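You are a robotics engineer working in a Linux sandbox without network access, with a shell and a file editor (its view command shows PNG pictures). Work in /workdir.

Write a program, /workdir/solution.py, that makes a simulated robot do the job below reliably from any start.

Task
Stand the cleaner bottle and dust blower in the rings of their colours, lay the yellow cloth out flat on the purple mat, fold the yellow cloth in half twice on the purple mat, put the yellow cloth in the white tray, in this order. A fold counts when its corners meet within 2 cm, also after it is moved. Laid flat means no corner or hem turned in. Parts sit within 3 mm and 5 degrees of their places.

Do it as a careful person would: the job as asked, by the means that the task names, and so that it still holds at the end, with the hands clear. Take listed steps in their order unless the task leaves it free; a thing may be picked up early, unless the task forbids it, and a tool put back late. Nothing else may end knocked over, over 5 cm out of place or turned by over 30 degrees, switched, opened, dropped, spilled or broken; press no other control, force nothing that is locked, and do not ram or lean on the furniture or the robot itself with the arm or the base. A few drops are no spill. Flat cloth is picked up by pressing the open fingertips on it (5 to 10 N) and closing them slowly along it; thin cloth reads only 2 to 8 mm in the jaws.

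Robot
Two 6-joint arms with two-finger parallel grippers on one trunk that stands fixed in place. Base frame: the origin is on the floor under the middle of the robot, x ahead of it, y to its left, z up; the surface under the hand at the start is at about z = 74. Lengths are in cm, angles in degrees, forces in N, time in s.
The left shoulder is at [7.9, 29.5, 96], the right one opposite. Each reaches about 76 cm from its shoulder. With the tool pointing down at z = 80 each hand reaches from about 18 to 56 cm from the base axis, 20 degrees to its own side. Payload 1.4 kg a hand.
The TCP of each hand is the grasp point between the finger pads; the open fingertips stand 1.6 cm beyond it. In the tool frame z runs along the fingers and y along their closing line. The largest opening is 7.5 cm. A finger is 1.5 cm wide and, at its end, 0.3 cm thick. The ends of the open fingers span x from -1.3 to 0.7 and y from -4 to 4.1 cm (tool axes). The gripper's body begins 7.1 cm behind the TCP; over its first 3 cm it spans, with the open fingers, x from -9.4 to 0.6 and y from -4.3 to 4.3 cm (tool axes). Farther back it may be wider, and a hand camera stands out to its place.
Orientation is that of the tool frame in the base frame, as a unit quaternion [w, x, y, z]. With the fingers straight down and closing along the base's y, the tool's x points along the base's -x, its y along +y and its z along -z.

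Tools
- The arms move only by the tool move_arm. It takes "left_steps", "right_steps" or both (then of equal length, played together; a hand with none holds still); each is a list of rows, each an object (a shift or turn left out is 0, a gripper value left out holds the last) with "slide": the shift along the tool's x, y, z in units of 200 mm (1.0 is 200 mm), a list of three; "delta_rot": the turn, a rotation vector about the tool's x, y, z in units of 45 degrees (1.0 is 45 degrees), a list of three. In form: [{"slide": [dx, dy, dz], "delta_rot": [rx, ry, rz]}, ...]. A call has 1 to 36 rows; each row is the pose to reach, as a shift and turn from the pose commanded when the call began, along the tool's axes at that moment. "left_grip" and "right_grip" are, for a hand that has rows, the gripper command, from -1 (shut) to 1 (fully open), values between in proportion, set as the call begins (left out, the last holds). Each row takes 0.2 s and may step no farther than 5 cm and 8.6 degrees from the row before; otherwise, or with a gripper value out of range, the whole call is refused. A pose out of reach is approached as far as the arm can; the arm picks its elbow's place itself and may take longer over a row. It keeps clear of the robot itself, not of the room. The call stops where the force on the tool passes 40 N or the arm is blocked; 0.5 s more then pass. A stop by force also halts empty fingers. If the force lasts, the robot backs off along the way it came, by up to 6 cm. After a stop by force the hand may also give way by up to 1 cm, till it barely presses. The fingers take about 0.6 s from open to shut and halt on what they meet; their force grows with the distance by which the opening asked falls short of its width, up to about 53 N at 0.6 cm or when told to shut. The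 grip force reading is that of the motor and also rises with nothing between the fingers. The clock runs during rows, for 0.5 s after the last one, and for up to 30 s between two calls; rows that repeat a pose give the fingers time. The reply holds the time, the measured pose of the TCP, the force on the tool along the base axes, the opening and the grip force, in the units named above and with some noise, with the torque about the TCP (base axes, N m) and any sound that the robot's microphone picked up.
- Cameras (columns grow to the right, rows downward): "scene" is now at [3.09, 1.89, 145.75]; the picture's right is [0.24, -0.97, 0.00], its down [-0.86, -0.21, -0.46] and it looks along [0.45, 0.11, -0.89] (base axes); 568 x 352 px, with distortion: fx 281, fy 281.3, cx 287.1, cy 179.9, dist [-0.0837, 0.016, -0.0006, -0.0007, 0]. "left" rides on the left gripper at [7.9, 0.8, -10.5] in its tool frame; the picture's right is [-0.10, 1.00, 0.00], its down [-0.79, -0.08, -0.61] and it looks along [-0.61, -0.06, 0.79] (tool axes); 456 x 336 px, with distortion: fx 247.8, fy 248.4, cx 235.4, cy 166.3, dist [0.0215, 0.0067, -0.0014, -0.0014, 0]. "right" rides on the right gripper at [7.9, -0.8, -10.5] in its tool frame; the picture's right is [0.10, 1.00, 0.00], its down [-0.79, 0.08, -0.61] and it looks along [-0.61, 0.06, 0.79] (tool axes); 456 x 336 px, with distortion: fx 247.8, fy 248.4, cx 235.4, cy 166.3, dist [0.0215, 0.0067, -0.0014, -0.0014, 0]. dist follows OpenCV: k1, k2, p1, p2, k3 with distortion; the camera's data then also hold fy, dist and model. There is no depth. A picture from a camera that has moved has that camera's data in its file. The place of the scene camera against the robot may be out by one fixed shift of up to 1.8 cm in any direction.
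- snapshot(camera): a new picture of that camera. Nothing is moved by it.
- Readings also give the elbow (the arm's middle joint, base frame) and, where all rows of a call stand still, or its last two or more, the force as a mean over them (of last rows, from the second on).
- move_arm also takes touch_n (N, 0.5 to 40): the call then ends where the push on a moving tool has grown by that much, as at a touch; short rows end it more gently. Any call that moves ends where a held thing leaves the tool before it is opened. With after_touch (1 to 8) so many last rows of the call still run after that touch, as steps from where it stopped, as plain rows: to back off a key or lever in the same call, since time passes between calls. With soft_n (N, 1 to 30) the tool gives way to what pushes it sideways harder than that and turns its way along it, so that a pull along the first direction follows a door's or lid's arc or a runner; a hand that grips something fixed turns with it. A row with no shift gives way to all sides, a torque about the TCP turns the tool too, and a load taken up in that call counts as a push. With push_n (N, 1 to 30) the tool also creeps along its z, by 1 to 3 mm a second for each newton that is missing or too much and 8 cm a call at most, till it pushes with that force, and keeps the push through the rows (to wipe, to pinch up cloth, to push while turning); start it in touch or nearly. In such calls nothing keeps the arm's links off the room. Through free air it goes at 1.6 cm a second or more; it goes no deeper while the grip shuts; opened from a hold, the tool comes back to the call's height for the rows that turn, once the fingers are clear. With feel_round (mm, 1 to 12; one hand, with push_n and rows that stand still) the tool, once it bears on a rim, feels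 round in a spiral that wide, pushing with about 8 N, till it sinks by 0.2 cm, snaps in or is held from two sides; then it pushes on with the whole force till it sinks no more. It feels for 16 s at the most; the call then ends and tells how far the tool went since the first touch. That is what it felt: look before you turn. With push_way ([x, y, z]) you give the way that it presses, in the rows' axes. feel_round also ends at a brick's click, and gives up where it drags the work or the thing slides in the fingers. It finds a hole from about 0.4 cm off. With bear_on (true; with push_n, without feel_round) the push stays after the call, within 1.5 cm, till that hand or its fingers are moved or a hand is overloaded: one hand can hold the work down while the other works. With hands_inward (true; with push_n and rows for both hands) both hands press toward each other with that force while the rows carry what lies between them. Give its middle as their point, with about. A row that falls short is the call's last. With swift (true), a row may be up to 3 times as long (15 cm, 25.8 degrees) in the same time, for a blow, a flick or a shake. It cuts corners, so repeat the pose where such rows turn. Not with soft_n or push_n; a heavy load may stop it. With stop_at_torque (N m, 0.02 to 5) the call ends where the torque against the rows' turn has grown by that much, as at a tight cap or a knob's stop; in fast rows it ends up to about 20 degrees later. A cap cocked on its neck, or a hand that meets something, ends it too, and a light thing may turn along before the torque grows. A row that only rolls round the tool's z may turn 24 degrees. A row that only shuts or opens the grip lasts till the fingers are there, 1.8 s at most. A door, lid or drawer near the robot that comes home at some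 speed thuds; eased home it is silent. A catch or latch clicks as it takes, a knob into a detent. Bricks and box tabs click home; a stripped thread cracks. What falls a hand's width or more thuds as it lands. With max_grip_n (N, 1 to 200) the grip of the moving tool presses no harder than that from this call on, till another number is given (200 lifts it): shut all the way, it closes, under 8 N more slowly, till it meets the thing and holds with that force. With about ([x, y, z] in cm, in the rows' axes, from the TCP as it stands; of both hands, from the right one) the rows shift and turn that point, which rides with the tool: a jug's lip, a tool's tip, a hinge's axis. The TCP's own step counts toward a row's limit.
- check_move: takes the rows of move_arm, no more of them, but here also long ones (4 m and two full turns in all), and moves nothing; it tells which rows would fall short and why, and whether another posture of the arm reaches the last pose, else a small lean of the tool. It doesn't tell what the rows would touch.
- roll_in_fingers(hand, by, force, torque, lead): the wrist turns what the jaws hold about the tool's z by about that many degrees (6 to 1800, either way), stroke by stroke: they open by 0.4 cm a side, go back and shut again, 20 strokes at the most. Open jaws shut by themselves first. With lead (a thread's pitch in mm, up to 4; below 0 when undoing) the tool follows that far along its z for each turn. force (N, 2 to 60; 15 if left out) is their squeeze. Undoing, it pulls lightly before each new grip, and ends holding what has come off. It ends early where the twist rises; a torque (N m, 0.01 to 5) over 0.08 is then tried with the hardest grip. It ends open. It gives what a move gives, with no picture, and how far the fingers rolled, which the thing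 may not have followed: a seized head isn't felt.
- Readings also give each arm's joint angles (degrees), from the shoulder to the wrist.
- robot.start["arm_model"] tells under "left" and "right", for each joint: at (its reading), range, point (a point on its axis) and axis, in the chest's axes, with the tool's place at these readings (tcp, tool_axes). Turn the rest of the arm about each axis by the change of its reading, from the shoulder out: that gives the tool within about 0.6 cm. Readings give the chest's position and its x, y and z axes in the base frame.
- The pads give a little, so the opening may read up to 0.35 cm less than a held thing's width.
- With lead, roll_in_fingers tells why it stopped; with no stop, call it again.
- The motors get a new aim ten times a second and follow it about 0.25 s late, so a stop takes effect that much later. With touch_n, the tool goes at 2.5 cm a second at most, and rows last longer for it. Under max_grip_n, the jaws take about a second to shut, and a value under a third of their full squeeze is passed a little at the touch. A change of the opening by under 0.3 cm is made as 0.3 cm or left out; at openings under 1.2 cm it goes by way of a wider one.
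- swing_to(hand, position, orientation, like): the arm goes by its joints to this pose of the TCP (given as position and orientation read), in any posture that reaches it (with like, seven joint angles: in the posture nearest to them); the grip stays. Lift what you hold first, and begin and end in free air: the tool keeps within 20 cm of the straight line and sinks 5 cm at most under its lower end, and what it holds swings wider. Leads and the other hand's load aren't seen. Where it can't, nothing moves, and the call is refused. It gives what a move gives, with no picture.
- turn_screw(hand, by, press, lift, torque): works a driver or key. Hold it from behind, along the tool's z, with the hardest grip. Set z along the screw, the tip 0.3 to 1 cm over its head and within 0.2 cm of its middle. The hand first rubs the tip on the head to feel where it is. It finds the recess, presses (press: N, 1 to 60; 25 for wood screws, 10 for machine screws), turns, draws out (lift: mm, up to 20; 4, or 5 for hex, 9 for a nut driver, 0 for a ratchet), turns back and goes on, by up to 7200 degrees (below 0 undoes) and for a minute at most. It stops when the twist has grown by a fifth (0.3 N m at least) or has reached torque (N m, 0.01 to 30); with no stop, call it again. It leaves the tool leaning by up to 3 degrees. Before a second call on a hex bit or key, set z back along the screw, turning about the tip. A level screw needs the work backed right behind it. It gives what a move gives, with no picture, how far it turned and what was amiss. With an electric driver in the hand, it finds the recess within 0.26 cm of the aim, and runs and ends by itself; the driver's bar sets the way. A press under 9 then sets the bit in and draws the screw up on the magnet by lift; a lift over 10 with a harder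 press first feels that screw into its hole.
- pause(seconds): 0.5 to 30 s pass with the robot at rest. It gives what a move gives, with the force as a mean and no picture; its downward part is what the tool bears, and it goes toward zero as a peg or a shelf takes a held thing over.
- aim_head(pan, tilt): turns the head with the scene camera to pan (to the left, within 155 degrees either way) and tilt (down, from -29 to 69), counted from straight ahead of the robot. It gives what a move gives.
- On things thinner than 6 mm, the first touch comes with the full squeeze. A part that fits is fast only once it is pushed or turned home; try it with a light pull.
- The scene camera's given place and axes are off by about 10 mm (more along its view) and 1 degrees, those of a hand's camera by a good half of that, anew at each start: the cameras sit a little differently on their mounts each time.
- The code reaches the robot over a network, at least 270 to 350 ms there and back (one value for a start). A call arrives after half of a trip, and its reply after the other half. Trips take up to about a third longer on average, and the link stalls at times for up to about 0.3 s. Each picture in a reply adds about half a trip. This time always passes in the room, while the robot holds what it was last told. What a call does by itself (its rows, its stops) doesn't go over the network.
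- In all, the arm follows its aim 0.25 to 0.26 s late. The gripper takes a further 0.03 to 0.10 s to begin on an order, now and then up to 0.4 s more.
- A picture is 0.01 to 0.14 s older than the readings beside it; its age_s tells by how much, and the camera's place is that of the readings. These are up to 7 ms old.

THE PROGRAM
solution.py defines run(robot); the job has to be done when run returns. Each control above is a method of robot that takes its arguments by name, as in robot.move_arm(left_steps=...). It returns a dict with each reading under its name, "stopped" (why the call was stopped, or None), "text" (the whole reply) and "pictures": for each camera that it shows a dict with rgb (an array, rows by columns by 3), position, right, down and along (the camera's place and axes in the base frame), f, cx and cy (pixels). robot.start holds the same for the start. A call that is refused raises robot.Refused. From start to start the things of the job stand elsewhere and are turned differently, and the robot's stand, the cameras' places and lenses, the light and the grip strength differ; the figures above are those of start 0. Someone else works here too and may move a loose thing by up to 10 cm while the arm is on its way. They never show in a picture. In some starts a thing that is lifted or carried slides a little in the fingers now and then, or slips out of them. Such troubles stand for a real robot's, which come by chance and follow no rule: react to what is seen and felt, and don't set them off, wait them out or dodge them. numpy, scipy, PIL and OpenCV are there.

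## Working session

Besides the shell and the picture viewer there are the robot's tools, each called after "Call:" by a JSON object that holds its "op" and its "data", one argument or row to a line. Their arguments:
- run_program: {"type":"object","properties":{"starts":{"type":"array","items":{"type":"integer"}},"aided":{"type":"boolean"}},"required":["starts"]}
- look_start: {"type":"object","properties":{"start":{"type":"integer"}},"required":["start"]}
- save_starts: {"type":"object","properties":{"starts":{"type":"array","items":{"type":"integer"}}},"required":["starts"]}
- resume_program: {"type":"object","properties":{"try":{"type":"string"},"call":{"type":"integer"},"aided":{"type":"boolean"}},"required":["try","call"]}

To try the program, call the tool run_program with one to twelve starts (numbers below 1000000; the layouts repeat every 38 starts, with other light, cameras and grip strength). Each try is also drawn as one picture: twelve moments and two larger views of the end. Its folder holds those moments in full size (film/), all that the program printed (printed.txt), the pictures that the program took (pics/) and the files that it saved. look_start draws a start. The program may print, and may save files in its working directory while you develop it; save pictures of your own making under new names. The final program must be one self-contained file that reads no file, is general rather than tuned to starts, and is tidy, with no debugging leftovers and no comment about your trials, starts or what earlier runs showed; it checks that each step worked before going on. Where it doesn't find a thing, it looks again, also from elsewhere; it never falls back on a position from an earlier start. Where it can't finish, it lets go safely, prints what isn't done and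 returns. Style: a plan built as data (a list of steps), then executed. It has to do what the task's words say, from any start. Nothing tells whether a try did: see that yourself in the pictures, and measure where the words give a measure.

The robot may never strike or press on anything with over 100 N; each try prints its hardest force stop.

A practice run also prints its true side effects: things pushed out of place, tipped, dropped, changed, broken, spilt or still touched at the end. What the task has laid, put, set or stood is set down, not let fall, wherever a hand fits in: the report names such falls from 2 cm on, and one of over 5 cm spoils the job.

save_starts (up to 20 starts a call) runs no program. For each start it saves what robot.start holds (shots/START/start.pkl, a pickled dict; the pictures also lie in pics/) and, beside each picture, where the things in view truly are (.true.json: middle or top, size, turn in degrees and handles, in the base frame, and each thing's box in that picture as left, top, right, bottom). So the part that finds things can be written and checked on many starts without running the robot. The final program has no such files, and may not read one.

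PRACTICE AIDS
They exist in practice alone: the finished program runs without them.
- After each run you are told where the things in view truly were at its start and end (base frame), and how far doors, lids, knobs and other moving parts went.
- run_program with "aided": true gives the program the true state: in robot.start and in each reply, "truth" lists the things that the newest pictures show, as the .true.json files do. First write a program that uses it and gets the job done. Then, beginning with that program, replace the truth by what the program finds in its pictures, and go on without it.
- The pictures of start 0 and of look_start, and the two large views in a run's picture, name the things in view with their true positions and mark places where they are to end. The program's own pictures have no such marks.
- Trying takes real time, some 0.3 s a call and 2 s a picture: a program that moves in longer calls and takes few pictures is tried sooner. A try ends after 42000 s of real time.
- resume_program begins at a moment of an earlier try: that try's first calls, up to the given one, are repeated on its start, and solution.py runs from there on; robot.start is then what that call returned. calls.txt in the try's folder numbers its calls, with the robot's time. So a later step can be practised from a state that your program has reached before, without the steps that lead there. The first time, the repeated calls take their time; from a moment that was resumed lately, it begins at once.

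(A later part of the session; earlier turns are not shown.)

```bash
cd /workdir; cat src/50_sheet.py; cat src/85_fold.py; cat src/90_plan.py
```

```text
# ---------------------------------------------------------------- the cloth in a picture

SIDE = 35.4
DIAGONAL = SIDE * math.sqrt(2)


def own_fingers(view):
    """Mask of what a hand's own fingers and body hide from its camera."""
    mask = np.zeros(view.hue.shape, np.uint8)
    if view.name in HANDS:
        finger = np.array([(x, view.gap / 2 + y, z) for z, xs, ys in ((TIP, (-0.8, 0.7), (0, 0.4)), (-7, (-9.4, 0.7), (0, 2.4)))
                           for x in xs for y in ys])
        body = np.array([(x, y, z) for x in (-9.4, 0.7) for y in (-6.2, 6.2) for z in (-6.8, -9)])
        for part in (finger, finger * [1, -1, 1], body):
            pixels = view.project(view.hand_pose[0] + part @ view.hand_pose[1].T)
            cv2.fillConvexPoly(mask, cv2.convexHull(np.clip(pixels, -2000, 2000).astype(np.int32)), 1)
    return cv2.dilate(mask, np.ones((13, 13)))


class Sheet:
    """The outline of the cloth on the table, anticlockwise, as one picture shows it."""

    SPACING = 0.25

    def __init__(self, view, survey, height=0.2):
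        pixels = np.argwhere(view.colour("yellow"))[:, ::-1]
        x, y = survey.to_mat(view.on_plane(pixels, survey.table)).T
        mask = np.zeros(view.hue.shape, np.uint8)
        mask[pixels[:, 1], pixels[:, 0]] = (np.abs(x) < MAT[0] / 2 + 0.5) & (np.abs(y) < 53)
        patches = outlines(cv2.morphologyEx(mask, cv2.MORPH_OPEN, np.ones((3, 3))), 150)
        if not patches:
            raise Setback("the yellow cloth is not in sight")
        patches.sort(key=lambda outline: -cv2.contourArea(outline.astype(np.float32)))
        patches = [self.traced(view, pixels, survey.table + height) for pixels in patches]
        self.points, self.sure = patches[0][:, :2], patches[0][:, 2] > 0.99
        self.share = cv2.contourArea(self.points.astype(np.float32)) / SIDE ** 2
        self.borders = np.vstack([np.c_[rows[:, :2], -outward(rows[:, :2]), rows[:, 3]][rows[:, 2] > 0.99] for rows in patches])

    def traced(self, view, pixels, z):
        """Evenly spaced points of an outline, with whether each is a true edge and whether the mat lies beyond it."""
        normals = outward(pixels, 2)
        pixels = steepest(view.smooth @ np.float32([0.5, 0.5, -1]), pixels, -normals, 2)[0]
        sure = view.shows(pixels, 4) & (sample(own_fingers(view), pixels) == 0)
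        rows = np.c_[view.on_plane(pixels, z)[:, :2].clip(-150, 150), sure, sample(view.colour("purple"), pixels + 4 * normals)]
        if cv2.contourArea(rows[:, :2].astype(np.float32), True) < 0:
            rows = rows[::-1]
        along = np.cumsum(length(rows[:, :2] - np.roll(rows[:, :2], 1, 0)))
        return np.array([np.interp(np.arange(0, along[-1], self.SPACING), along, column, period=along[-1]) for column in rows.T]).T

    def extreme(self, way, near=None, within=5.0):
        """Index of the point that lies farthest along a way, of all or of those near a place."""
        reach = self.points @ way
        if near is None:
            return reach.argmax()
        close = (length(self.points - near) < within) & self.sure
        index = np.where(close, reach, -np.inf).argmax()
        if not close[np.arange(index - 2, index + 3) % len(close)].all():
            raise Setback("the yellow cloth is not where it was seen")
        return index

    def hems(self, index, span=4.0):
        """The directions in which the outline leaves one of its points."""
        steps = round(span / self.SPACING)
        return [unit(self.points[(index + way * steps) % len(self.points)] - self.points[index]) for way in (1, -1)]

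    def corner(self, index, span=4.0):
        """A point of the outline, the way into the cloth from it and its inner angle."""
        ahead, back = self.hems(index, span)
        angle = (bearing(back) - bearing(ahead)) % 360
        return self.points[index], heading(bearing(ahead) + angle / 2), angle

    def tips(self):
        """Indices of the points that stand out, the sharpest first."""
        found = []
        for index in sorted({self.extreme(heading(way)) for way in range(0, 360, 15)}, key=lambda k: max(self.corner(k)[2], 60)):
            if self.sure[index] and all(length(self.points[index] - self.points[known]) > 3 for known in found):
                found.append(index)
        return found

    def bulge(self, first, last):
        """How far the outline from one point on to another strays from their chord."""
        points = self.points[np.arange(first, first + (last - first) % len(self.points) + 1) % len(self.points)]
        return np.abs((points - points[0]) @ left_of(unit(points[-1] - points[0]))).max()

    def edge_offset(self, place, inward, reach, on_mat=False):
        """How far inward of a place the edge runs that has the cloth on that side."""
        across, along = ((self.borders[:, :2] - place) @ np.c_[inward, left_of(inward)]).T
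        near = (np.abs(across) < reach) & (np.abs(along) < 1.6) & (self.borders[:, 2:4] @ inward > 0.8)
        near &= self.borders[:, 4] >= 0.5 * on_mat
        if near.sum() < 4:
            raise Setback("the yellow cloth is not where it was seen")
        return np.median(across[near])


class Quad:
    """The four straight edges that fit an outline best."""

    def __init__(self, sheet, yaw):
        box = cv2.boxPoints(cv2.minAreaRect(sheet.points.astype(np.float32)))
        yaw += wrap(bearing(box[1] - box[0]) - yaw, 90)
        indices = [sheet.extreme(heading(yaw + way)) for way in (-135, -45, 45, 135)]
        self.tips = tips = sheet.points[indices]
        self.angles = np.array([sheet.corner(index, 3)[2] for index in indices])
        normals, offsets, self.dents = [], [], []
        for a, b in zip(tips, np.roll(tips, -1, 0)):
            along, across = ((sheet.points - a) @ np.c_[unit(b - a), left_of(unit(b - a))]).T
            self.dents.append(across[(across < 7) & (along > 4) & (along < length(b - a) - 4)].max(initial=0))
            points = np.vstack([a, b, sheet.points[(np.abs(across) < 2.5) & (along > 1) & (along < length(b - a) - 1)]])
            line = cv2.fitLine(points.astype(np.float32), cv2.DIST_L1, 0, 0.01, 0.01).ravel().astype(float)
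            normals.append(left_of(line[:2]) * np.sign(line[:2] @ (b - a)))
            offsets.append(normals[-1] @ line[2:])
        normals, offsets = np.array(normals), np.array(offsets)
        # Anticlockwise from the near right corner; the sides are the right, far, left and near one.
        self.corners = np.array([np.linalg.lstsq(normals[[k - 1, k]], offsets[[k - 1, k]], rcond=None)[0] for k in range(4)])
        self.sides = length(np.roll(self.corners, -1, 0) - self.corners)
        self.middle = self.corners.mean(0)
        self.left = unit(self.corners[2:].sum(0) - self.corners[:2].sum(0))
        self.ahead = -left_of(self.left)
        self.ragged = np.abs((sheet.points @ normals.T - offsets).min(1)).max()
        self.blunt = length(sheet.points - self.corners[:, None]).min(1)

    def hems(self, k):
        return unit(self.corners[[(k + 1) % 4, k - 1]] - self.corners[k])

    def measures(self, depth, width, leeway):
        """Whether its sides are as long as given."""
        return np.abs(self.sides - [depth, width, depth, width]).max() < leeway


def bare_hem(view, z, middle, way, ends):
    """How far the lower hem of a fold stands out at two places along it, or None; the upper hem shows as a dark line."""
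    along, across = np.arange(-14, 14.1, 0.5), np.arange(-3, 8, 0.05)
    pixels = view.project(at(middle + along[:, None, None] * left_of(way) + across[:, None] * way, z))
    light = sample(view.rgb @ np.float32([0.5, 0.5, 0]), pixels) + 1
    yellow = sample(view.colour("yellow"), pixels) > 0.5
    seen = (yellow[:, :120].sum(1) > 10) & ~yellow[:, 0] & view.shows(pixels[:, 40]) & (sample(own_fingers(view), pixels[:, 70]) == 0)
    if seen.sum() < 20:
        raise Setback("the yellow cloth is not where it was seen")
    dips = 1 - light / cv2.morphologyEx(light, cv2.MORPH_CLOSE, np.ones((1, 15)))
    dips = np.array([np.roll(row, -first)[:100] for row, first in zip(dips[seen], yellow[seen].argmax(1))])
    dips[:, :4] = 0
    dips = cv2.GaussianBlur(np.minimum(dips, 0.3), (9, 1), 2)
    lines = grid(3.5, 0.05) + 1
    at_along = lines.mean(1)[:, None] + np.diff(lines) * along[seen] / np.diff(ends)
    scores = dips[np.arange(len(dips)), np.clip(np.round(at_along / 0.05).astype(int), 0, 99)].mean(1)
    return lines[scores.argmax()] - 0.2 if scores.max() > 0.06 else None


HALF = 17.7                 # the width of a folded half
BARE = 0.6                  # how far the lower hem is to stand out, so that a pinch takes both layers
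FIRST_WAY = 50              # the first fold is laid askew, so that both arms get at the line of the second
SECOND_WAY = 145            # the way in which the second fold is laid
GATHER = 4.5                # the opening from which a fold's line is pinched up
FIRM = 10                   # the push that keeps both fingertips from slipping on the cloth
SCOOP = 2.8                 # the opening that takes all layers between the fingers


class Folder(Draper):
    """Folds the flat cloth twice and draws it into the tray."""

    def lying(self, way, depth, width, leeway, what):
        """The edges of the cloth, if it lies on the mat with these measures along a way and across it."""
        quad = Quad(self.survey_bench(), self.survey.mat_yaw + way)
        inner = quad.corners + 0.4 * leeway * unit(quad.middle - quad.corners)
        if not (quad.measures(depth, width, leeway) and quad.ragged < leeway + 0.3 and self.on_mat(inner)):
            raise Setback(f"the yellow cloth does not lie {what} on the mat")
        return quad

    @staticmethod
    def stations(grip, middle, ahead, end, way, tilt):
        """Fingertips on the way that lifts a fold's line, turns it and lays it down at an end, the hems trailing."""
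        (point, axes), rows = grip, []
        point = point + 0.1 * unit(point - middle)
        hung = end - 22 * way
        for place, height, turned, tilted in ((middle, 10, 0, 0), ((2 * middle + hung) / 3, 18, 0.3, 0), (hung, 21.5, 1, 0),
                                              (end - 21 * way, 17, 1, 0.3), (end - 8.5 * way, 5, 1, 1), (end - way, 2, 1, 1),
                                              (end, 1.5, 1, 1)):
            spin = turn(UP * turned * wrap(bearing(way) - bearing(ahead)))
            rows.append((place + spin[:2, :2] @ (point - middle), height, turn(at(left_of(way), 0) * tilt * tilted) @ spin @ axes))
        return rows

    def fold(self, ahead, end, way, tilt):
        """Lifts the cloth by the line that both hands hold; the half that lay ahead of it comes to lie underneath."""
        middle = np.mean([self.place_of(hand) for hand in HANDS], 0)
        ways = {hand: [self.above(*row) for row in self.stations((self.place_of(hand), self.worker.tips(hand)[1]), middle, ahead, end, way, tilt)]
                for hand in HANDS}
        self.carry({hand: rows[:3] for hand, rows in ways.items()}, step=2, hold=2)
        self.carry({hand: rows[3:] for hand, rows in ways.items()}, step=1.6, hold=1)
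        self.rig.grip(HANDS, 3)
        self.worker.sweep({hand: [shifted(rows[-1], at(way * tilt / 10, 2))] for hand, rows in ways.items()}, step=1.5)
        self.rise(HANDS)

    def hem_misses(self, quad, aside):
        """How far the upper half is to go toward the fold, at a distance right and left of its middle."""
        middle = quad.corners[[0, 3]].mean(0)
        self.hover({"right": middle}, {"right": facing(bearing(quad.ahead), 25)}, 5)
        bare = bare_hem(self.survey.look("right"), self.worker.table + 0.2, middle, quad.ahead, (-aside, aside))
        if bare is None:
            bare = np.minimum(2 * (HALF - 0.2 - quad.sides[[0, 2]]), -0.1)
        return dict(zip(("right", "left"), BARE - bare))

    def match_hems(self):
        """Slides the upper half of the first fold till the lower hem stands out evenly and by very little."""
        aside = SIDE / 2 - 5
        for attempt in range(6):
            quad = self.lying(FIRST_WAY, HALF + 0.5, SIDE + 0.5, 3.5, "folded")
            misses = self.hem_misses(quad, aside)
            slack = 1 + attempt / 6
            if abs(misses["left"] + misses["right"]) < 0.3 * slack and abs(misses["left"] - misses["right"]) < 0.5 * slack:
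                return
            hem, fold = quad.corners[[0, 3]].mean(0), quad.corners[1:3].mean(0)
            depth = (fold - hem) @ quad.ahead - 4 if max(misses.values(), key=abs) > 0 else 6
            points = {hand: hem + depth * quad.ahead + sign * aside * quad.left for hand, sign in SIGN.items()}
            axes = {hand: self.worker.reaching(hand, self.above(points[hand] + 3 * quad.ahead, 0, facing(bearing(-quad.left), 8)))[1]
                    for hand in HANDS}
            self.hover(points, axes, 3.5, opening=0)
            self.press(points, axes, 4, 0.3)
            self.slide({hand: (miss + 0.25 * np.sign(miss)) * quad.ahead for hand, miss in misses.items() if abs(miss) > 0.12})
            self.rise(HANDS, 5)
        raise Setback("the hems of the yellow cloth do not meet")

    def fold_once(self):
        """Lifts the cloth by its middle line, lays it down folded and matches its hems."""
        quad = self.lying(0, SIDE, SIDE, 1.6, "flat")
        points = {"left": quad.corners[2:].mean(0) - 1.5 * quad.left, "right": quad.corners[:2].mean(0) + 1.5 * quad.left}
        axes = {hand: facing(bearing(-sign * quad.left), 8) for hand, sign in SIGN.items()}
        self.hover(points, axes, 4, GATHER)
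        self.pinch(points, axes, (FIRM, FIRM))
        way = heading(self.survey.mat_yaw + FIRST_WAY)
        middle = self.spot(max(41.5, self.near + 20), min(self.robot_line + 4, self.tray_side - 20))
        self.fold(quad.ahead, middle + (HALF / 2 - 1.2) * way, way, 0)
        self.match_hems()
        self.lying(FIRST_WAY, HALF, SIDE, 1.7, "folded")

    def edge_near(self, hand, place, inward, axes, opening):
        """The point of an edge that a hand finds near a place when it hovers there."""
        self.hover({hand: place}, {hand: axes}, 4, opening)
        sheet = self.sheet(hand, 0.15)
        return place + inward * np.mean([sheet.edge_offset(place + aside * left_of(inward), inward, 2.5) for aside in (-4, 4)])

    def pinch_layers(self, hand, place, inward, axes, depths):
        """Pinches both layers of the strip with the fingertips' lowest corners just inside of its edge."""
        edge = self.edge_near(hand, place, inward, axes, GATHER)
        corner = 0.7 * np.sign(-axes[2, 0]) * axes[:2, 0]
        for depth in depths:
            self.press({hand: edge + depth * inward - corner}, {hand: axes}, FIRM, 0.3)
            self.bear_down([hand], FIRM, hold=7, opening=0)
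            if self.arms[hand].gap >= EMPTY:
                return self.held.add(hand)
            self.worker.sweep({hand: [self.above(self.place_of(hand) - inward, 2, axes)]})
            self.rig.grip([hand], GATHER)
        raise Setback("the fingers came up empty")

    def fold_twice(self):
        """Pinches the strip across its middle, at the lower hem that stands out and at the fold, and lays it down by that line."""
        quad = self.lying(FIRST_WAY, HALF, SIDE, 1.7, "folded")
        yaw, spine = bearing(quad.ahead), quad.corners[1:3].mean(0)
        self.pinch_layers("right", quad.corners[[0, 3]].mean(0), quad.ahead, facing(yaw, 30), (0.22, 0.42, 0.65))
        axes = max(facing(yaw, -20), facing(yaw + 180, 20), key=lambda axes: min(self.arms["left"].slack(self.touching(spine, axes, 4)), 4))
        self.pinch_layers("left", spine, -quad.ahead, axes, (0.6, 1.2))
        end = self.spot(41, min(self.robot_line + 6, self.tray_side - 22))
        self.fold(quad.left, end, heading(self.survey.mat_yaw + SECOND_WAY), 30)
        self.lying(SECOND_WAY, HALF, HALF, 2.2, "folded twice")

    def in_compartment(self):
        """Whether the folded cloth lies in the tray's large compartment."""
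        middle, yaw = self.worker.in_tray(CLOTH_SPOT), self.worker.tray[1]
        quad = Quad(Sheet(self.worker.overview(), self.survey, TRAY_FLOOR + 0.4), yaw)
        inside = np.abs((quad.corners - middle[:2]) @ turn([0, 0, yaw])[:2, :2]).max() < COMPARTMENT / 2 + 0.5
        return inside and quad.measures(HALF, HALF, 2.8)

    @staticmethod
    def leading(way, tilt):
        """Tool axes for a hand that leads along a way with one finger above the other."""
        return turn(at(heading(way + 90), 0) * tilt) @ facing(way - 90)

    def scoop(self, quad):
        """Slips the lower finger under the last fold and shuts the jaws on all layers; gives how far in they hold."""
        edge, way, axes = quad.corners[1:3].mean(0), quad.ahead, self.leading(bearing(quad.ahead), 57)
        lower = axes[:, 1] * (SCOOP / 2 + 0.3)
        start = edge + 1.3 * way - lower[:2]
        self.hover({"left": start + way}, {"left": axes}, 5, SCOOP)
        self.press({"left": start}, {"left": axes}, 3, -lower[2])
        self.slide({"left": -3.3 * way}, 3, step=0.2)
        self.rig.grip(["left"], 0)
        self.held.add("left")
        return (edge - self.fingertips("left")[:2]) @ way

    def draw_into_tray(self):
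        """Draws the cloth by its last fold over the tray's rim, so that its layers stay together."""
        worker, quad = self.worker, self.lying(SECOND_WAY, HALF, HALF, 2.2, "folded twice")
        end = HALF / 2 - self.scoop(quad)
        first, last = bearing(quad.ahead), worker.tray[1] + 90
        way = [self.above(self.place_of("left") + 5 * unit(quad.ahead + heading(last)), 3, self.leading(first + wrap(last - first) / 4, 52))]
        way += [(worker.in_tray((CLOTH_SPOT[0], aside), height), self.leading(last + askew, tilt))
                for aside, height, askew, tilt in ((-19, 5, 15, 48), (-12, 5.5, 5, 46), (end - 8, 4.5, 0, 44), (end, 2.4, 0, 38))]
        self.carry({"left": way}, step=1.2, hold=1)
        self.rig.grip(["left"], 2)
        worker.sweep({"left": [shifted(way[-1], at(3.3 * heading(last), 2.8))]}, step=0.8)
        self.rise(["left"])
        if not self.in_compartment():
            raise Setback("the yellow cloth does not lie folded in the tray")


# ---------------------------------------------------------------- the plan

# What is to be done, by whom and how, and how many steps to go back after a setback.
Step = collections.namedtuple("Step", "words hand act arguments back")
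PLAN = [Step("stand the cleaner bottle in the blue ring", Stander, Stander.stand, (BOTTLE,), 0),
        Step("stand the dust blower in the red ring", Stander, Stander.stand, (BLOWER,), 0),
        Step("lay the yellow cloth flat on the mat", Spreader, Spreader.spread, (), 0),
        Step("fold the yellow cloth in half", Folder, Folder.fold_once, (), 1),
        Step("fold the yellow cloth in half again", Folder, Folder.fold_twice, (), 2),
        Step("put the yellow cloth in the tray", Folder, Folder.draw_into_tray, (), 3)]
SETBACKS = 4


def run(robot):
    worker = Worker(robot)
    crafts = {kind: kind(worker) for kind in (Stander, Spreader, Folder)}
    done, setbacks = 0, 0
    try:
        worker.calibrate()
        while done < len(PLAN):
            step = PLAN[done]
            try:
                getattr(crafts[step.hand], step.act.__name__)(*step.arguments)
                done += 1
            except Setback as setback:
                crafts[step.hand].put_down()
                setbacks += 1
                if setbacks > SETBACKS:
                    raise Trouble(setback)
                done -= step.back
    except (Trouble, robot.Refused) as trouble:
        print(f"Stopped: {trouble}. Not done: {'; '.join(step.words for step in PLAN[done:])}.")
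    worker.park()
```

```bash
cd /workdir; cat src/10_geometry.py src/20_rig.py src/60_job.py
```

```text
import collections
import itertools
import math

import cv2
import numpy as np
from scipy.spatial.transform import Rotation

HANDS = ("left", "right")
SIGN = {"left": 1, "right": -1}
UP = np.array([0.0, 0.0, 1.0])
FINGERS_DOWN = np.diag([-1.0, 1.0, -1.0])
TIP = 1.6             # the fingertips stand this far beyond the TCP
JAWS = 7.5            # largest opening

# Hue and its leeway, range of saturation, range of brightness.
COLOURS = {"purple": (266, 30, (0.2, 1), (0.1, 1)), "yellow": (48, 17, (0.28, 1), (0.06, 1)),
           "red": (2, 20, (0.4, 1), (0.08, 1)), "blue": (214, 21, (0.33, 1), (0.1, 1)),
           "pale": (0, 180, (0, 0.27), (0.25, 1)), "black": (0, 180, (0, 1), (0, 0.27))}


class Trouble(Exception):
    """A step cannot be finished."""


class Setback(Exception):
    """One attempt at a step has failed."""


# ---------------------------------------------------------------- geometry

def turn(vector):
    """Rotation matrix of a rotation vector in degrees."""
    return Rotation.from_rotvec(np.array(vector, float), degrees=True).as_matrix()


def turn_of(matrix):
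    return Rotation.from_matrix(matrix).as_rotvec(degrees=True)


def unit(v):
    v = np.asarray(v, float)
    return v / (np.linalg.norm(v, axis=-1, keepdims=True) + 1e-12)


def length(v):
    return np.linalg.norm(v, axis=-1)


def heading(degrees):
    return np.array([math.cos(math.radians(degrees)), math.sin(math.radians(degrees))])


def bearing(v):
    return math.degrees(math.atan2(v[1], v[0]))


def wrap(degrees, period=360.0):
    return (degrees + period / 2) % period - period / 2


def left_of(v):
    v = np.asarray(v, float)
    return np.stack([-v[..., 1], v[..., 0]], -1)


def at(xy, z):
    xy = np.asarray(xy, float)[..., :2]
    return np.concatenate([xy, np.broadcast_to(z, xy.shape[:-1])[..., None]], -1)


def facing(yaw, lean=0.0, roll=0.0):
    """Tool axes with the camera looking along yaw and the fingers leaning that way from straight down."""
    return turn([0, 0, yaw]) @ turn([0, -lean, 0]) @ FINGERS_DOWN @ turn([0, 0, roll])


def other(hand):
    return HANDS[hand == "left"]


class Linkage:
    """Closed-form kinematics of one arm, with its lengths taken from the arm model."""

    JOINTS = [0, 1, 3, 4, 5, 6]

    def __init__(self, model, chest):
        points = np.array(model["point"], float)[self.JOINTS] + chest
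        axes = unit(np.array(model["axis"], float)[self.JOINTS])
        self.limits = np.array(model["range"], float)[self.JOINTS]
        self.base = points[0, :2]
        self.sign = np.sign(axes[0, 2])
        self.shoulder = np.array([length(points[1, :2] - self.base), points[1, 2]])
        self.upper = length(points[2] - points[1])
        self.fore = length(points[3] - points[2])
        reading = np.array(model["at"], float)[self.JOINTS]
        out = at(heading(self.sign * reading[0]), 0)
        forearm = points[3] - points[2]
        self.crook = reading[1] + reading[2] - math.degrees(math.atan2(forearm @ out, forearm[2]))
        wrist = points[4] + axes[4] * ((points[3] - points[4]) @ axes[4])
        self.link = length(wrist - points[3])
        self.wrist = np.array(model["tool_axes"], float) @ (wrist - chest - model["tcp"])

    def chain(self, q):
        """Shoulder, elbow and both wrist joints, then the TCP and the tool axes."""
        yaw = self.sign * q[0]
        out = at(heading(yaw), 0)
        joints = [at(self.base, self.shoulder[1]) + out * self.shoulder[0]]
        pitch = q[1] + q[2] + q[3]
        for size, angle in ((self.upper, q[1]), (self.fore, q[1] + q[2] - self.crook), (self.link, pitch)):
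            joints.append(joints[-1] + size * (out * math.sin(math.radians(angle)) + UP * math.cos(math.radians(angle))))
        first, second, third = turn([[0, 0, yaw], [0, pitch - 180, 0], [self.sign * (90 - q[4]), 0, 0]])
        axes = first @ second @ third @ FINGERS_DOWN @ turn([0, 0, self.sign * q[5]])
        return np.array(joints), joints[-1] - axes @ self.wrist, axes

    def forward(self, q):
        return self.chain(q)[1:]

    def inverse(self, position, axes):
        """Joint angles for a tool pose; a negative elbow angle says that it is too far away."""
        wrist = position + axes @ self.wrist
        yaw = bearing(wrist[:2] - self.base)
        out = at(heading(yaw), 0)
        along = axes[:, 2]
        pitch = math.atan2(along @ out, along[2]) % (2 * math.pi)
        swing = math.degrees(math.asin(np.clip(along[:2] @ left_of(out), -1, 1)))
        r = length(wrist[:2] - self.base) - self.shoulder[0] - self.link * math.sin(pitch)
        z = wrist[2] - self.shoulder[1] - self.link * math.cos(pitch)
        cosine = (r * r + z * z - self.upper ** 2 - self.fore ** 2) / (2 * self.upper * self.fore)
        bend = math.acos(min(max(cosine, -1), 1))
        shoulder = math.degrees(math.atan2(r, z) - math.atan2(self.fore * math.sin(bend), self.upper + self.fore * math.cos(bend)))
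        elbow = math.degrees(bend) + self.crook - 200 * max(cosine - 1, 0)
        back = out * math.cos(pitch) - UP * math.sin(pitch)
        roll = math.degrees(math.atan2(-(back @ axes[:, 1]), back @ axes[:, 0]))
        return np.array([self.sign * yaw, shoulder, elbow, math.degrees(pitch) - shoulder - elbow,
                         90 - self.sign * swing, self.sign * roll])

    def slack(self, q):
        """Degrees left before a joint ends or the elbow is straight."""
        return min((q - self.limits[:, 0]).min(), (self.limits[:, 1] - q).min(), q[2] - self.crook - 12)


class View:
    """A picture with its camera: projects points of the room and casts rays through pixels."""

    def __init__(self, picture):
        self.rgb = np.asarray(picture["rgb"])
        self.given = (np.array(picture["position"], float),
                      Rotation.from_matrix(np.array([picture[k] for k in ("right", "down", "along")], float).T).as_matrix())
        self.position, self.axes = self.given
        self.focal = picture["f"]
        self.lens = np.array([[picture["f"], 0, picture["cx"]], [0, picture.get("fy", picture["f"]), picture["cy"]], [0, 0, 1.0]])
        self.distortion = np.array(picture.get("dist", np.zeros(5)), float)
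        self.smooth = cv2.GaussianBlur(self.rgb.astype(np.float32), (0, 0), 0.7)
        self.hue, self.saturation, self.value = cv2.split(cv2.cvtColor(self.smooth / 255, cv2.COLOR_RGB2HSV))
        self.colours = {}
        self.covered = np.zeros(self.hue.shape, np.uint8)

    def project(self, points):
        local = (np.asarray(points, float) - self.position) @ self.axes
        x, y = np.moveaxis(local[..., :2] / np.maximum(local[..., 2:], 1e-3), -1, 0)
        r2 = np.minimum(x * x + y * y, 2.5)
        k1, k2, p1, p2, k3 = self.distortion
        gain = 1 + r2 * (k1 + r2 * (k2 + r2 * k3))
        u = x * gain + 2 * p1 * x * y + p2 * (r2 + 2 * x * x)
        v = y * gain + p1 * (r2 + 2 * y * y) + 2 * p2 * x * y
        return np.stack([u, v], -1) * self.lens.diagonal()[:2] + self.lens[:2, 2]

    def local_rays(self, pixels):
        pixels = np.asarray(pixels, float)
        if not pixels.size:
            return np.zeros((0, 3))
        flat = cv2.undistortPointsIter(pixels.reshape(-1, 1, 2), self.lens, self.distortion, None, None,
                                       (cv2.TERM_CRITERIA_COUNT, 12, 0))
        return unit(at(flat.reshape(pixels.shape), 1.0))

    def rays(self, pixels):
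        return self.local_rays(pixels) @ self.axes.T

    def on_plane(self, pixels, z):
        rays = self.rays(pixels)
        return self.position + rays * ((z - self.position[2]) / np.minimum(rays[..., 2:], -1e-3))

    def shows(self, pixels, margin=2):
        height, width = self.hue.shape
        within = np.all((pixels >= margin) & (pixels <= np.array([width, height]) - 1 - margin), -1)
        return within & (sample(self.covered, pixels) < 0.5)

    def mask_out(self, points):
        """From now on, what lies behind the hull of these points counts as out of sight."""
        cv2.fillConvexPoly(self.covered, cv2.convexHull(np.clip(self.project(points), -2000, 2000).astype(np.int32)), 1)

    def colour(self, name):
        """Which pixels have a named colour."""
        if name not in self.colours:
            hue, width, saturation, value = COLOURS[name]
            self.colours[name] = ((np.abs(wrap(self.hue - hue)) <= width) & (self.saturation >= saturation[0]) &
                                  (self.saturation <= saturation[1]) & (self.value >= value[0]) & (self.value <= value[1]))
        return self.colours[name]


def crossing(views, points):
    """Where the first camera's ray to its point passes the second's, and by how much it misses."""
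    near, far = (unit(point - view.position) for view, point in zip(views, points))
    along, _, miss = np.linalg.solve(np.c_[near, -far, unit(np.cross(near, far))], views[1].position - views[0].position)
    return views[0].position + along * near, miss


def sample(image, pixels):
    """Values of an image between its pixels; zero outside of it."""
    spots = np.asarray(pixels, np.float32)
    rows = spots.reshape(-1, spots.shape[-2] if spots.ndim > 1 else 1, 2)
    if not rows.size:
        return np.zeros(spots.shape[:-1] + image.shape[2:])
    return cv2.remap(np.asarray(image, np.float32), rows, None, cv2.INTER_LINEAR).reshape(spots.shape[:-1] + image.shape[2:])


def outlines(mask, least=100):
    found = cv2.findContours(mask.astype(np.uint8), cv2.RETR_EXTERNAL, cv2.CHAIN_APPROX_NONE)[0]
    return sorted((c[:, 0].astype(float) for c in found if cv2.contourArea(c) >= least), key=len, reverse=True)


def outward(outline, span=3):
    """Unit normals of a closed outline."""
    normals = unit(left_of(np.roll(outline, -span, 0) - np.roll(outline, span, 0)))
    return -normals * np.sign(cv2.contourArea(outline.astype(np.float32), True))


def steepest(image, pixels, normals, reach):
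    """Where a grey image rises most along each normal, or a coloured one changes most, and by how much a pixel."""
    steps = np.arange(-reach - 0.5, reach + 0.51, 0.25)
    values = sample(image, pixels[:, None] + steps[:, None] * normals[:, None])
    rise = values[:, 4:] - values[:, :-4]
    if rise.ndim == 3:
        rise = length(rise)
    peak = rise.max(1)
    near = np.abs(np.arange(rise.shape[1]) - rise.argmax(1)[:, None]) < 8
    weight = np.clip(rise - 0.7 * peak[:, None], 0, None) * near
    return pixels + normals * (weight @ steps[2:-2] / (weight.sum(1) + 1e-9))[:, None], peak


def grid(reach, step):
    """Points of a square grid round the origin."""
    ticks = np.arange(-reach, reach + step / 2, step)
    return np.stack(np.meshgrid(ticks, ticks, indexing="ij"), -1).reshape(-1, 2)


# ---------------------------------------------------------------- the robot

# Balls (x, y, z, radius in the tool's frame) that cover a finger, from its inner face on, and the rest of the hand.
FINGER_BALLS = np.array([(0, 0.15, 1, 0.6), (-1, 0.7, -2, 1.4), (-1, 1, -5.5, 1.5), (-4, 1, -5.5, 1.5), (-8, 1, -7, 1.5)])
HAND_BALLS = np.array([(-4.4, 0, -12, 4.6), (-4.4, 0, -17, 4.5), (8, 0, -11, 2.4)])
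LIMB_RADII = (7.0, 5.5, 4.5)


def hand_balls(opening=JAWS):
    finger = FINGER_BALLS + [0, opening / 2, 0, 0]
    return np.vstack([finger, finger * [1, -1, 1, 1], HAND_BALLS])


def room_between(a, b):
    """The least distance between two sets of balls."""
    return (length(a[:, None, :3] - b[:, :3]) - a[:, 3:] - b[:, 3]).min()


class Arm:
    """One arm: its linkage, its calibration and the pose that it was last told."""

    def __init__(self, hand, start):
        self.hand = hand
        self.linkage = Linkage(start["arm_model"][hand], np.array(start["chest position"], float))
        self.offsets = np.zeros(6)
        self.take(start)
        self.told = self.read
        self.adrift = False

    def take(self, reply):
        w, x, y, z = reply[self.hand + "_orientation"]
        self.read = np.array(reply[self.hand + "_position"], float), Rotation.from_quat([x, y, z, w]).as_matrix()
        self.joints = self.linkage.inverse(*self.read)
        self.gap = reply[self.hand + "_finger_gap"]
        self.force = np.array(reply.get(self.hand + "_mean force", reply[self.hand + "_ft_force"]), float)

    @property
    def pose(self):
        """Where the tool truly is."""
        return self.linkage.forward(self.joints + self.offsets)

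    @property
    def goal(self):
        """Where the tool would truly be if it had followed its last command exactly."""
        return self.linkage.forward(self.linkage.inverse(*self.told) + self.offsets)

    def command_for(self, pose):
        q = self.linkage.inverse(*pose)
        if q[2] <= self.linkage.crook:
            return pose
        return self.linkage.forward(q - self.offsets)

    def slack(self, pose):
        return self.linkage.slack(self.linkage.inverse(*pose) - self.offsets)

    def bearing_to(self, point):
        return bearing(np.asarray(point)[:2] - self.linkage.base)

    def balls(self, pose):
        """Balls that cover the whole arm when its tool has a pose."""
        joints, hand = self.linkage.chain(self.linkage.inverse(*pose))[0], hand_balls(4.5)
        limbs = [np.c_[np.linspace(a, b, 6), np.full(6, radius)] for a, b, radius in zip(joints, joints[1:], LIMB_RADII)]
        return np.vstack(limbs + [np.c_[pose[0] + hand[:, :3] @ pose[1].T, hand[:, 3]]])


def between(a, b, share):
    return a[0] + (b[0] - a[0]) * share, a[1] @ turn(turn_of(a[1].T @ b[1]) * share)


def shifted(pose, shift):
    return pose[0] + shift, pose[1]


def in_steps(starts, legs, step, twist=7.5):
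    """Cuts the legs of a way into steps; a leg holds one pose for each hand."""
    rows = []
    for leg in legs:
        count = max(max(length(b[0] - a[0]) / step, length(turn_of(a[1].T @ b[1])) / twist) for a, b in zip(starts, leg))
        count = max(1, math.ceil(count))
        rows += [[between(a, b, (i + 1) / count) for a, b in zip(starts, leg)] for i in range(count)]
        starts = leg
    return rows


class Rig:
    """The robot, moved by true poses in the base frame."""

    def __init__(self, robot):
        self.robot = robot
        self.arms = {hand: Arm(hand, robot.start) for hand in HANDS}

    def call(self, name, **arguments):
        reply = getattr(self.robot, name)(**arguments)
        if "left_position" in reply:
            for arm in self.arms.values():
                arm.take(reply)
        return reply

    def move(self, ways, step=3.5, hold=0, opening=None, exact=False, **options):
        """Moves the hands through their way points, step cm a row; says whether they got through.

        With exact, the command makes up for how far each hand now rests off its last command."""
        arms = [self.arms[hand] for hand in ways]
        ways = [way if isinstance(way, list) else [way] for way in ways.values()]
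        if exact:
            ways = [[shifted(pose, np.clip(arm.goal[0] - arm.pose[0], -1, 1)) for pose in way] for arm, way in zip(arms, ways)]
        rows = in_steps([arm.goal for arm in arms], zip(*ways), step)
        rows = [[arm.command_for(pose) for arm, pose in zip(arms, row)] for row in rows + rows[-1:] * hold]
        rows = in_steps([arm.told for arm in arms], rows, 4.9, 8.4)
        for first in range(0, len(rows), 36):
            part = rows[first:first + 36]
            arguments = dict(options)
            for arm, poses in zip(arms, zip(*part)):
                position, axes = arm.told
                arguments[arm.hand + "_steps"] = [{"slide": ((p - position) @ axes / 20).round(6).tolist(),
                                                   "delta_rot": (turn_of(axes.T @ a) / 45).round(6).tolist()} for p, a in poses]
                if opening is not None:
                    arguments[arm.hand + "_grip"] = 2 * opening / JAWS - 1
            reply = self.call("move_arm", **arguments)
            yielding = "push_n" in options or "soft_n" in options
            short = bool(reply["stopped"])
            for arm, pose in zip(arms, part[-1]):
                short |= not yielding and (length(arm.read[0] - pose[0]) > 2.5 or length(turn_of(arm.read[1].T @ pose[1])) > 8)
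            for arm, pose in zip(arms, part[-1]):
                arm.told = arm.read if short or yielding or arm.adrift else pose
                arm.adrift = short or yielding
            if short:
                return False
        return True

    def grip(self, hands, opening, **options):
        """Opens or shuts fingers with the hands at rest."""
        for hand in hands:
            options.update({hand + "_steps": [{}], hand + "_grip": 2 * opening / JAWS - 1})
        self.call("move_arm", **options)


# ---------------------------------------------------------------- the job

# Poses for the survey: distance from the arm's base, bearing from the mat's middle, height, turn, lean.
LOOKS = [(30, 0, 27, 0, 15), (33, -16, 22, 60, 10), (40, 0, 29, 35, 35), (41, 8, 21, 75, 5), (50, 0, 22, 0, 30),
         (41, -8, 21, -75, 5), (40, 0, 29, -35, 35), (33, 16, 22, -60, 10), (26, 0, 21, 0, -8)]

PLATE = np.array([17.5, 42.0, 88.0])            # how far the robot's own plate reaches ahead, aside and up
ARMS_APART = 3.5                                # the robot keeps its arms this far from each other


def box_distance(beyond):
    """Distance from a box, given how far points lie beyond its faces."""
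    return length(np.maximum(beyond, 0)) + np.minimum(beyond.max(-1), 0)


class Worker:
    """Moves and looks that every step of the job needs."""

    def __init__(self, robot):
        self.rig = Rig(robot)
        self.arms = self.rig.arms
        self.survey = Survey(self.rig)
        self.poses = {}         # where the bottle and the blower were last seen
        self.tray = None        # its middle and turn

    @property
    def table(self):
        return self.survey.table

    def parked(self, hand):
        way = self.survey.mat_yaw + (42 if hand == "left" else -12)
        return at(self.arms[hand].linkage.base + 17 * heading(way), self.table + 26), facing(way)

    def park(self, *hands):
        """Gets hands out of the way; where one has crossed to the other's side, the farther one goes first."""
        places = {hand: self.arms[hand].pose[0] for hand in hands or HANDS}
        hands = sorted((hand for hand in places if length(places[hand] - self.parked(hand)[0]) > 2), key=lambda hand: -places[hand][0])
        crossed = any(SIGN[hand] * places[hand][1] < -5 for hand in hands)
        for group in [[hand] for hand in hands] if crossed else [hands]:
            if group:
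                self.rig.move({hand: self.route(hand, self.parked(hand)) for hand in group}, opening=JAWS)

    def in_tray(self, spot, height=TRAY_FLOOR):
        return at(self.tray[0] + turn([0, 0, self.tray[1]])[:2, :2] @ spot, self.table + height)

    def free_space(self, points, ignore):
        """Distance of each point from all on and round the table that a hand must not hit."""
        height = points[:, 2] - self.table
        x, y = self.survey.to_mat(points).T
        gaps = [MAT[0] / 2 - x, y + 52,
                box_distance(np.c_[points[:, 0], np.abs(points[:, 1]), points[:, 2]] - PLATE)]
        gaps += [box_distance(np.c_[length(points[:, :2] - arm.linkage.base) - 7, points[:, 2] - 104]) for arm in self.arms.values()]
        if self.tray:
            x, y = ((points[:, :2] - self.tray[0]) @ turn([0, 0, self.tray[1]])[:2, :2]).T
            rim = box_distance(np.abs(np.c_[x, y]) - TRAY / 2)
            walls = np.minimum(np.abs(rim), np.maximum(np.abs(x - 8.6), rim))
            gaps.append(box_distance(np.c_[walls - 0.3, height - TRAY_RIM - 0.8]))
        for thing, (base, frame) in self.poses.items():
            if thing is not ignore:
                local = (points - base) @ frame
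                gaps.append(box_distance(np.c_[length(local[:, :2]) - thing.radius, local[:, 2] - thing.height, -local[:, 2]]))
        return np.min(gaps, 0)

    def margin(self, hand, poses, ignore=None, load=None):
        """The least room, in cm, that the hand and the joints have at these poses; a load is a thing and its hold."""
        balls = [hand_balls()]
        if load:
            ignore, (base, frame) = load
            balls.append([(*(base + frame[:, 2] * level), ignore.radius) for level in np.arange(1.5, ignore.height - 1, 2.5)])
        balls = np.vstack(balls)
        points = np.vstack([position + balls[:, :3] @ axes.T for position, axes in poses])
        may_touch = np.tile(balls[:, 2] > -3, len(poses))
        gaps = np.minimum(self.free_space(points, ignore), points[:, 2] - self.table + 2.5 * may_touch)
        arm, neighbour = self.arms[hand], self.arms[other(hand)]
        beside = neighbour.balls(neighbour.goal)
        return min((gaps - np.tile(balls[:, 3], len(poses))).min(),
                   *(min(arm.slack(pose) / 4, room_between(arm.balls(pose), beside) - ARMS_APART) for pose in poses))

    def route(self, hand, goal, load=None):
        """Way points to a pose: straight if that is clear, else over or round what stands in the way."""
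        arm = self.arms[hand]
        start = arm.goal
        joints = [arm.linkage.inverse(*pose) for pose in (start, goal)]
        side = at(unit(left_of(goal[0][:2] - start[0][:2])), 0)
        enough = min(2.5, self.margin(hand, [start, goal], load=load) - 0.1)
        tried = []
        for rise, aside in [(None, 0), (0, 0), (4, 0), (0, 7), (0, -7), (0, None), (8, 0), (0, 13), (0, -13), (12, 0), (6, 10), (6, -10)]:
            way = []
            for share in (0.12, 0.3, 0.5, 0.7, 0.88):
                position, axes = arm.linkage.forward(joints[0] + (joints[1] - joints[0]) * share)
                if aside is not None:
                    position = between(start, goal, share)[0] + side * aside * math.sin(math.pi * share) ** 0.5
                if rise is not None:
                    position[2] = max(start[0][2], goal[0][2]) + rise
                way.append((position, axes))
            way.append(goal)
            tried.append((self.margin(hand, [row[0] for row in in_steps([start], zip(way), 3, 20)], load=load), way))
            if tried[-1][0] >= enough:
                return way
        return max(tried, key=lambda entry: entry[0])[1]

    def travel(self, hand, goal, load=None, **options):
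        return self.rig.move({hand: self.route(hand, goal, load)}, **options)

    def tips(self, hand):
        """Where the fingertips of a hand were last sent, with the tool's axes."""
        position, axes = self.arms[hand].goal
        return position + TIP * axes[:, 2], axes

    def reaching(self, hand, tips):
        """The tool's pose for given fingertips, pitched outward and turned back as far as the arm's reach and wrist demand."""
        arm = self.arms[hand]
        hinge = at(heading(arm.bearing_to(tips[0]) - 90), 0)
        tried = []
        for pitch in range(95):
            axes = turn(hinge * pitch) @ tips[1]
            roll = arm.linkage.inverse(tips[0] - TIP * axes[:, 2], axes)[5] - arm.offsets[5]
            axes = axes @ turn(UP * arm.linkage.sign * (np.clip(roll, *(arm.linkage.limits[5] + [7.5, -7.5])) - roll))
            pose = tips[0] - TIP * axes[:, 2], axes
            tried.append((arm.slack(pose), pose))
            if tried[-1][0] > 7:
                break
        return max(tried, key=lambda entry: entry[0])[1]

    def sweep(self, ways, step=2.2, **options):
        """Moves the fingertips of the hands through their way points at an even pace."""
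        rows = in_steps([self.tips(hand) for hand in ways], zip(*ways.values()), step, 6)
        ways = {hand: [self.reaching(hand, tips) for tips in way] for hand, way in zip(ways, zip(*rows))}
        return self.rig.move(ways, step=4.5, **options)

    def find_mat(self):
        view = self.survey.view("scene", self.rig.robot.start["pictures"]["scene"])
        for pan in (None, 0, -40, 40):
            if pan is not None:
                self.rig.call("aim_head", pan=pan, tilt=58)
                view = self.survey.look("scene")
            if self.survey.find_mat(view):
                return
        raise Trouble("the purple mat is not in sight")

    def calibrate(self):
        survey = self.survey
        self.find_mat()
        self.park()
        self.rig.call("aim_head", pan=bearing(survey.from_mat([0, 3])), tilt=60)
        view = survey.look("scene")
        survey.find_mat(view)
        survey.add(view)
        for hand, arm in self.arms.items():
            views = []
            for reach, swing, height, twist, lean in LOOKS:
                way = arm.bearing_to(survey.mat_middle) + swing
                pose = at(arm.linkage.base + reach * heading(way), self.table + height), facing(way + twist, lean)
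                if arm.slack(pose) > 2:
                    self.rig.move({hand: pose}, hold=1)
                    views.append(survey.look(hand))
                    survey.add(views[-1])
            survey.add_fingers(views)
            self.park(hand)
        if survey.solve() > 1.5:
            raise Trouble("the cameras do not agree on the mat's place")

    def overview(self):
        """A picture of the bench with both arms out of the way."""
        self.park()
        return self.survey.look("scene")

    def locate_tray(self, view):
        near = self.tray or (self.survey.from_mat([-14, 36]), self.survey.mat_yaw)
        score, middle, yaw = find_tray(view, self.table, *near)
        if score > 0.09:
            self.tray = middle, yaw
        return score > 0.09
```

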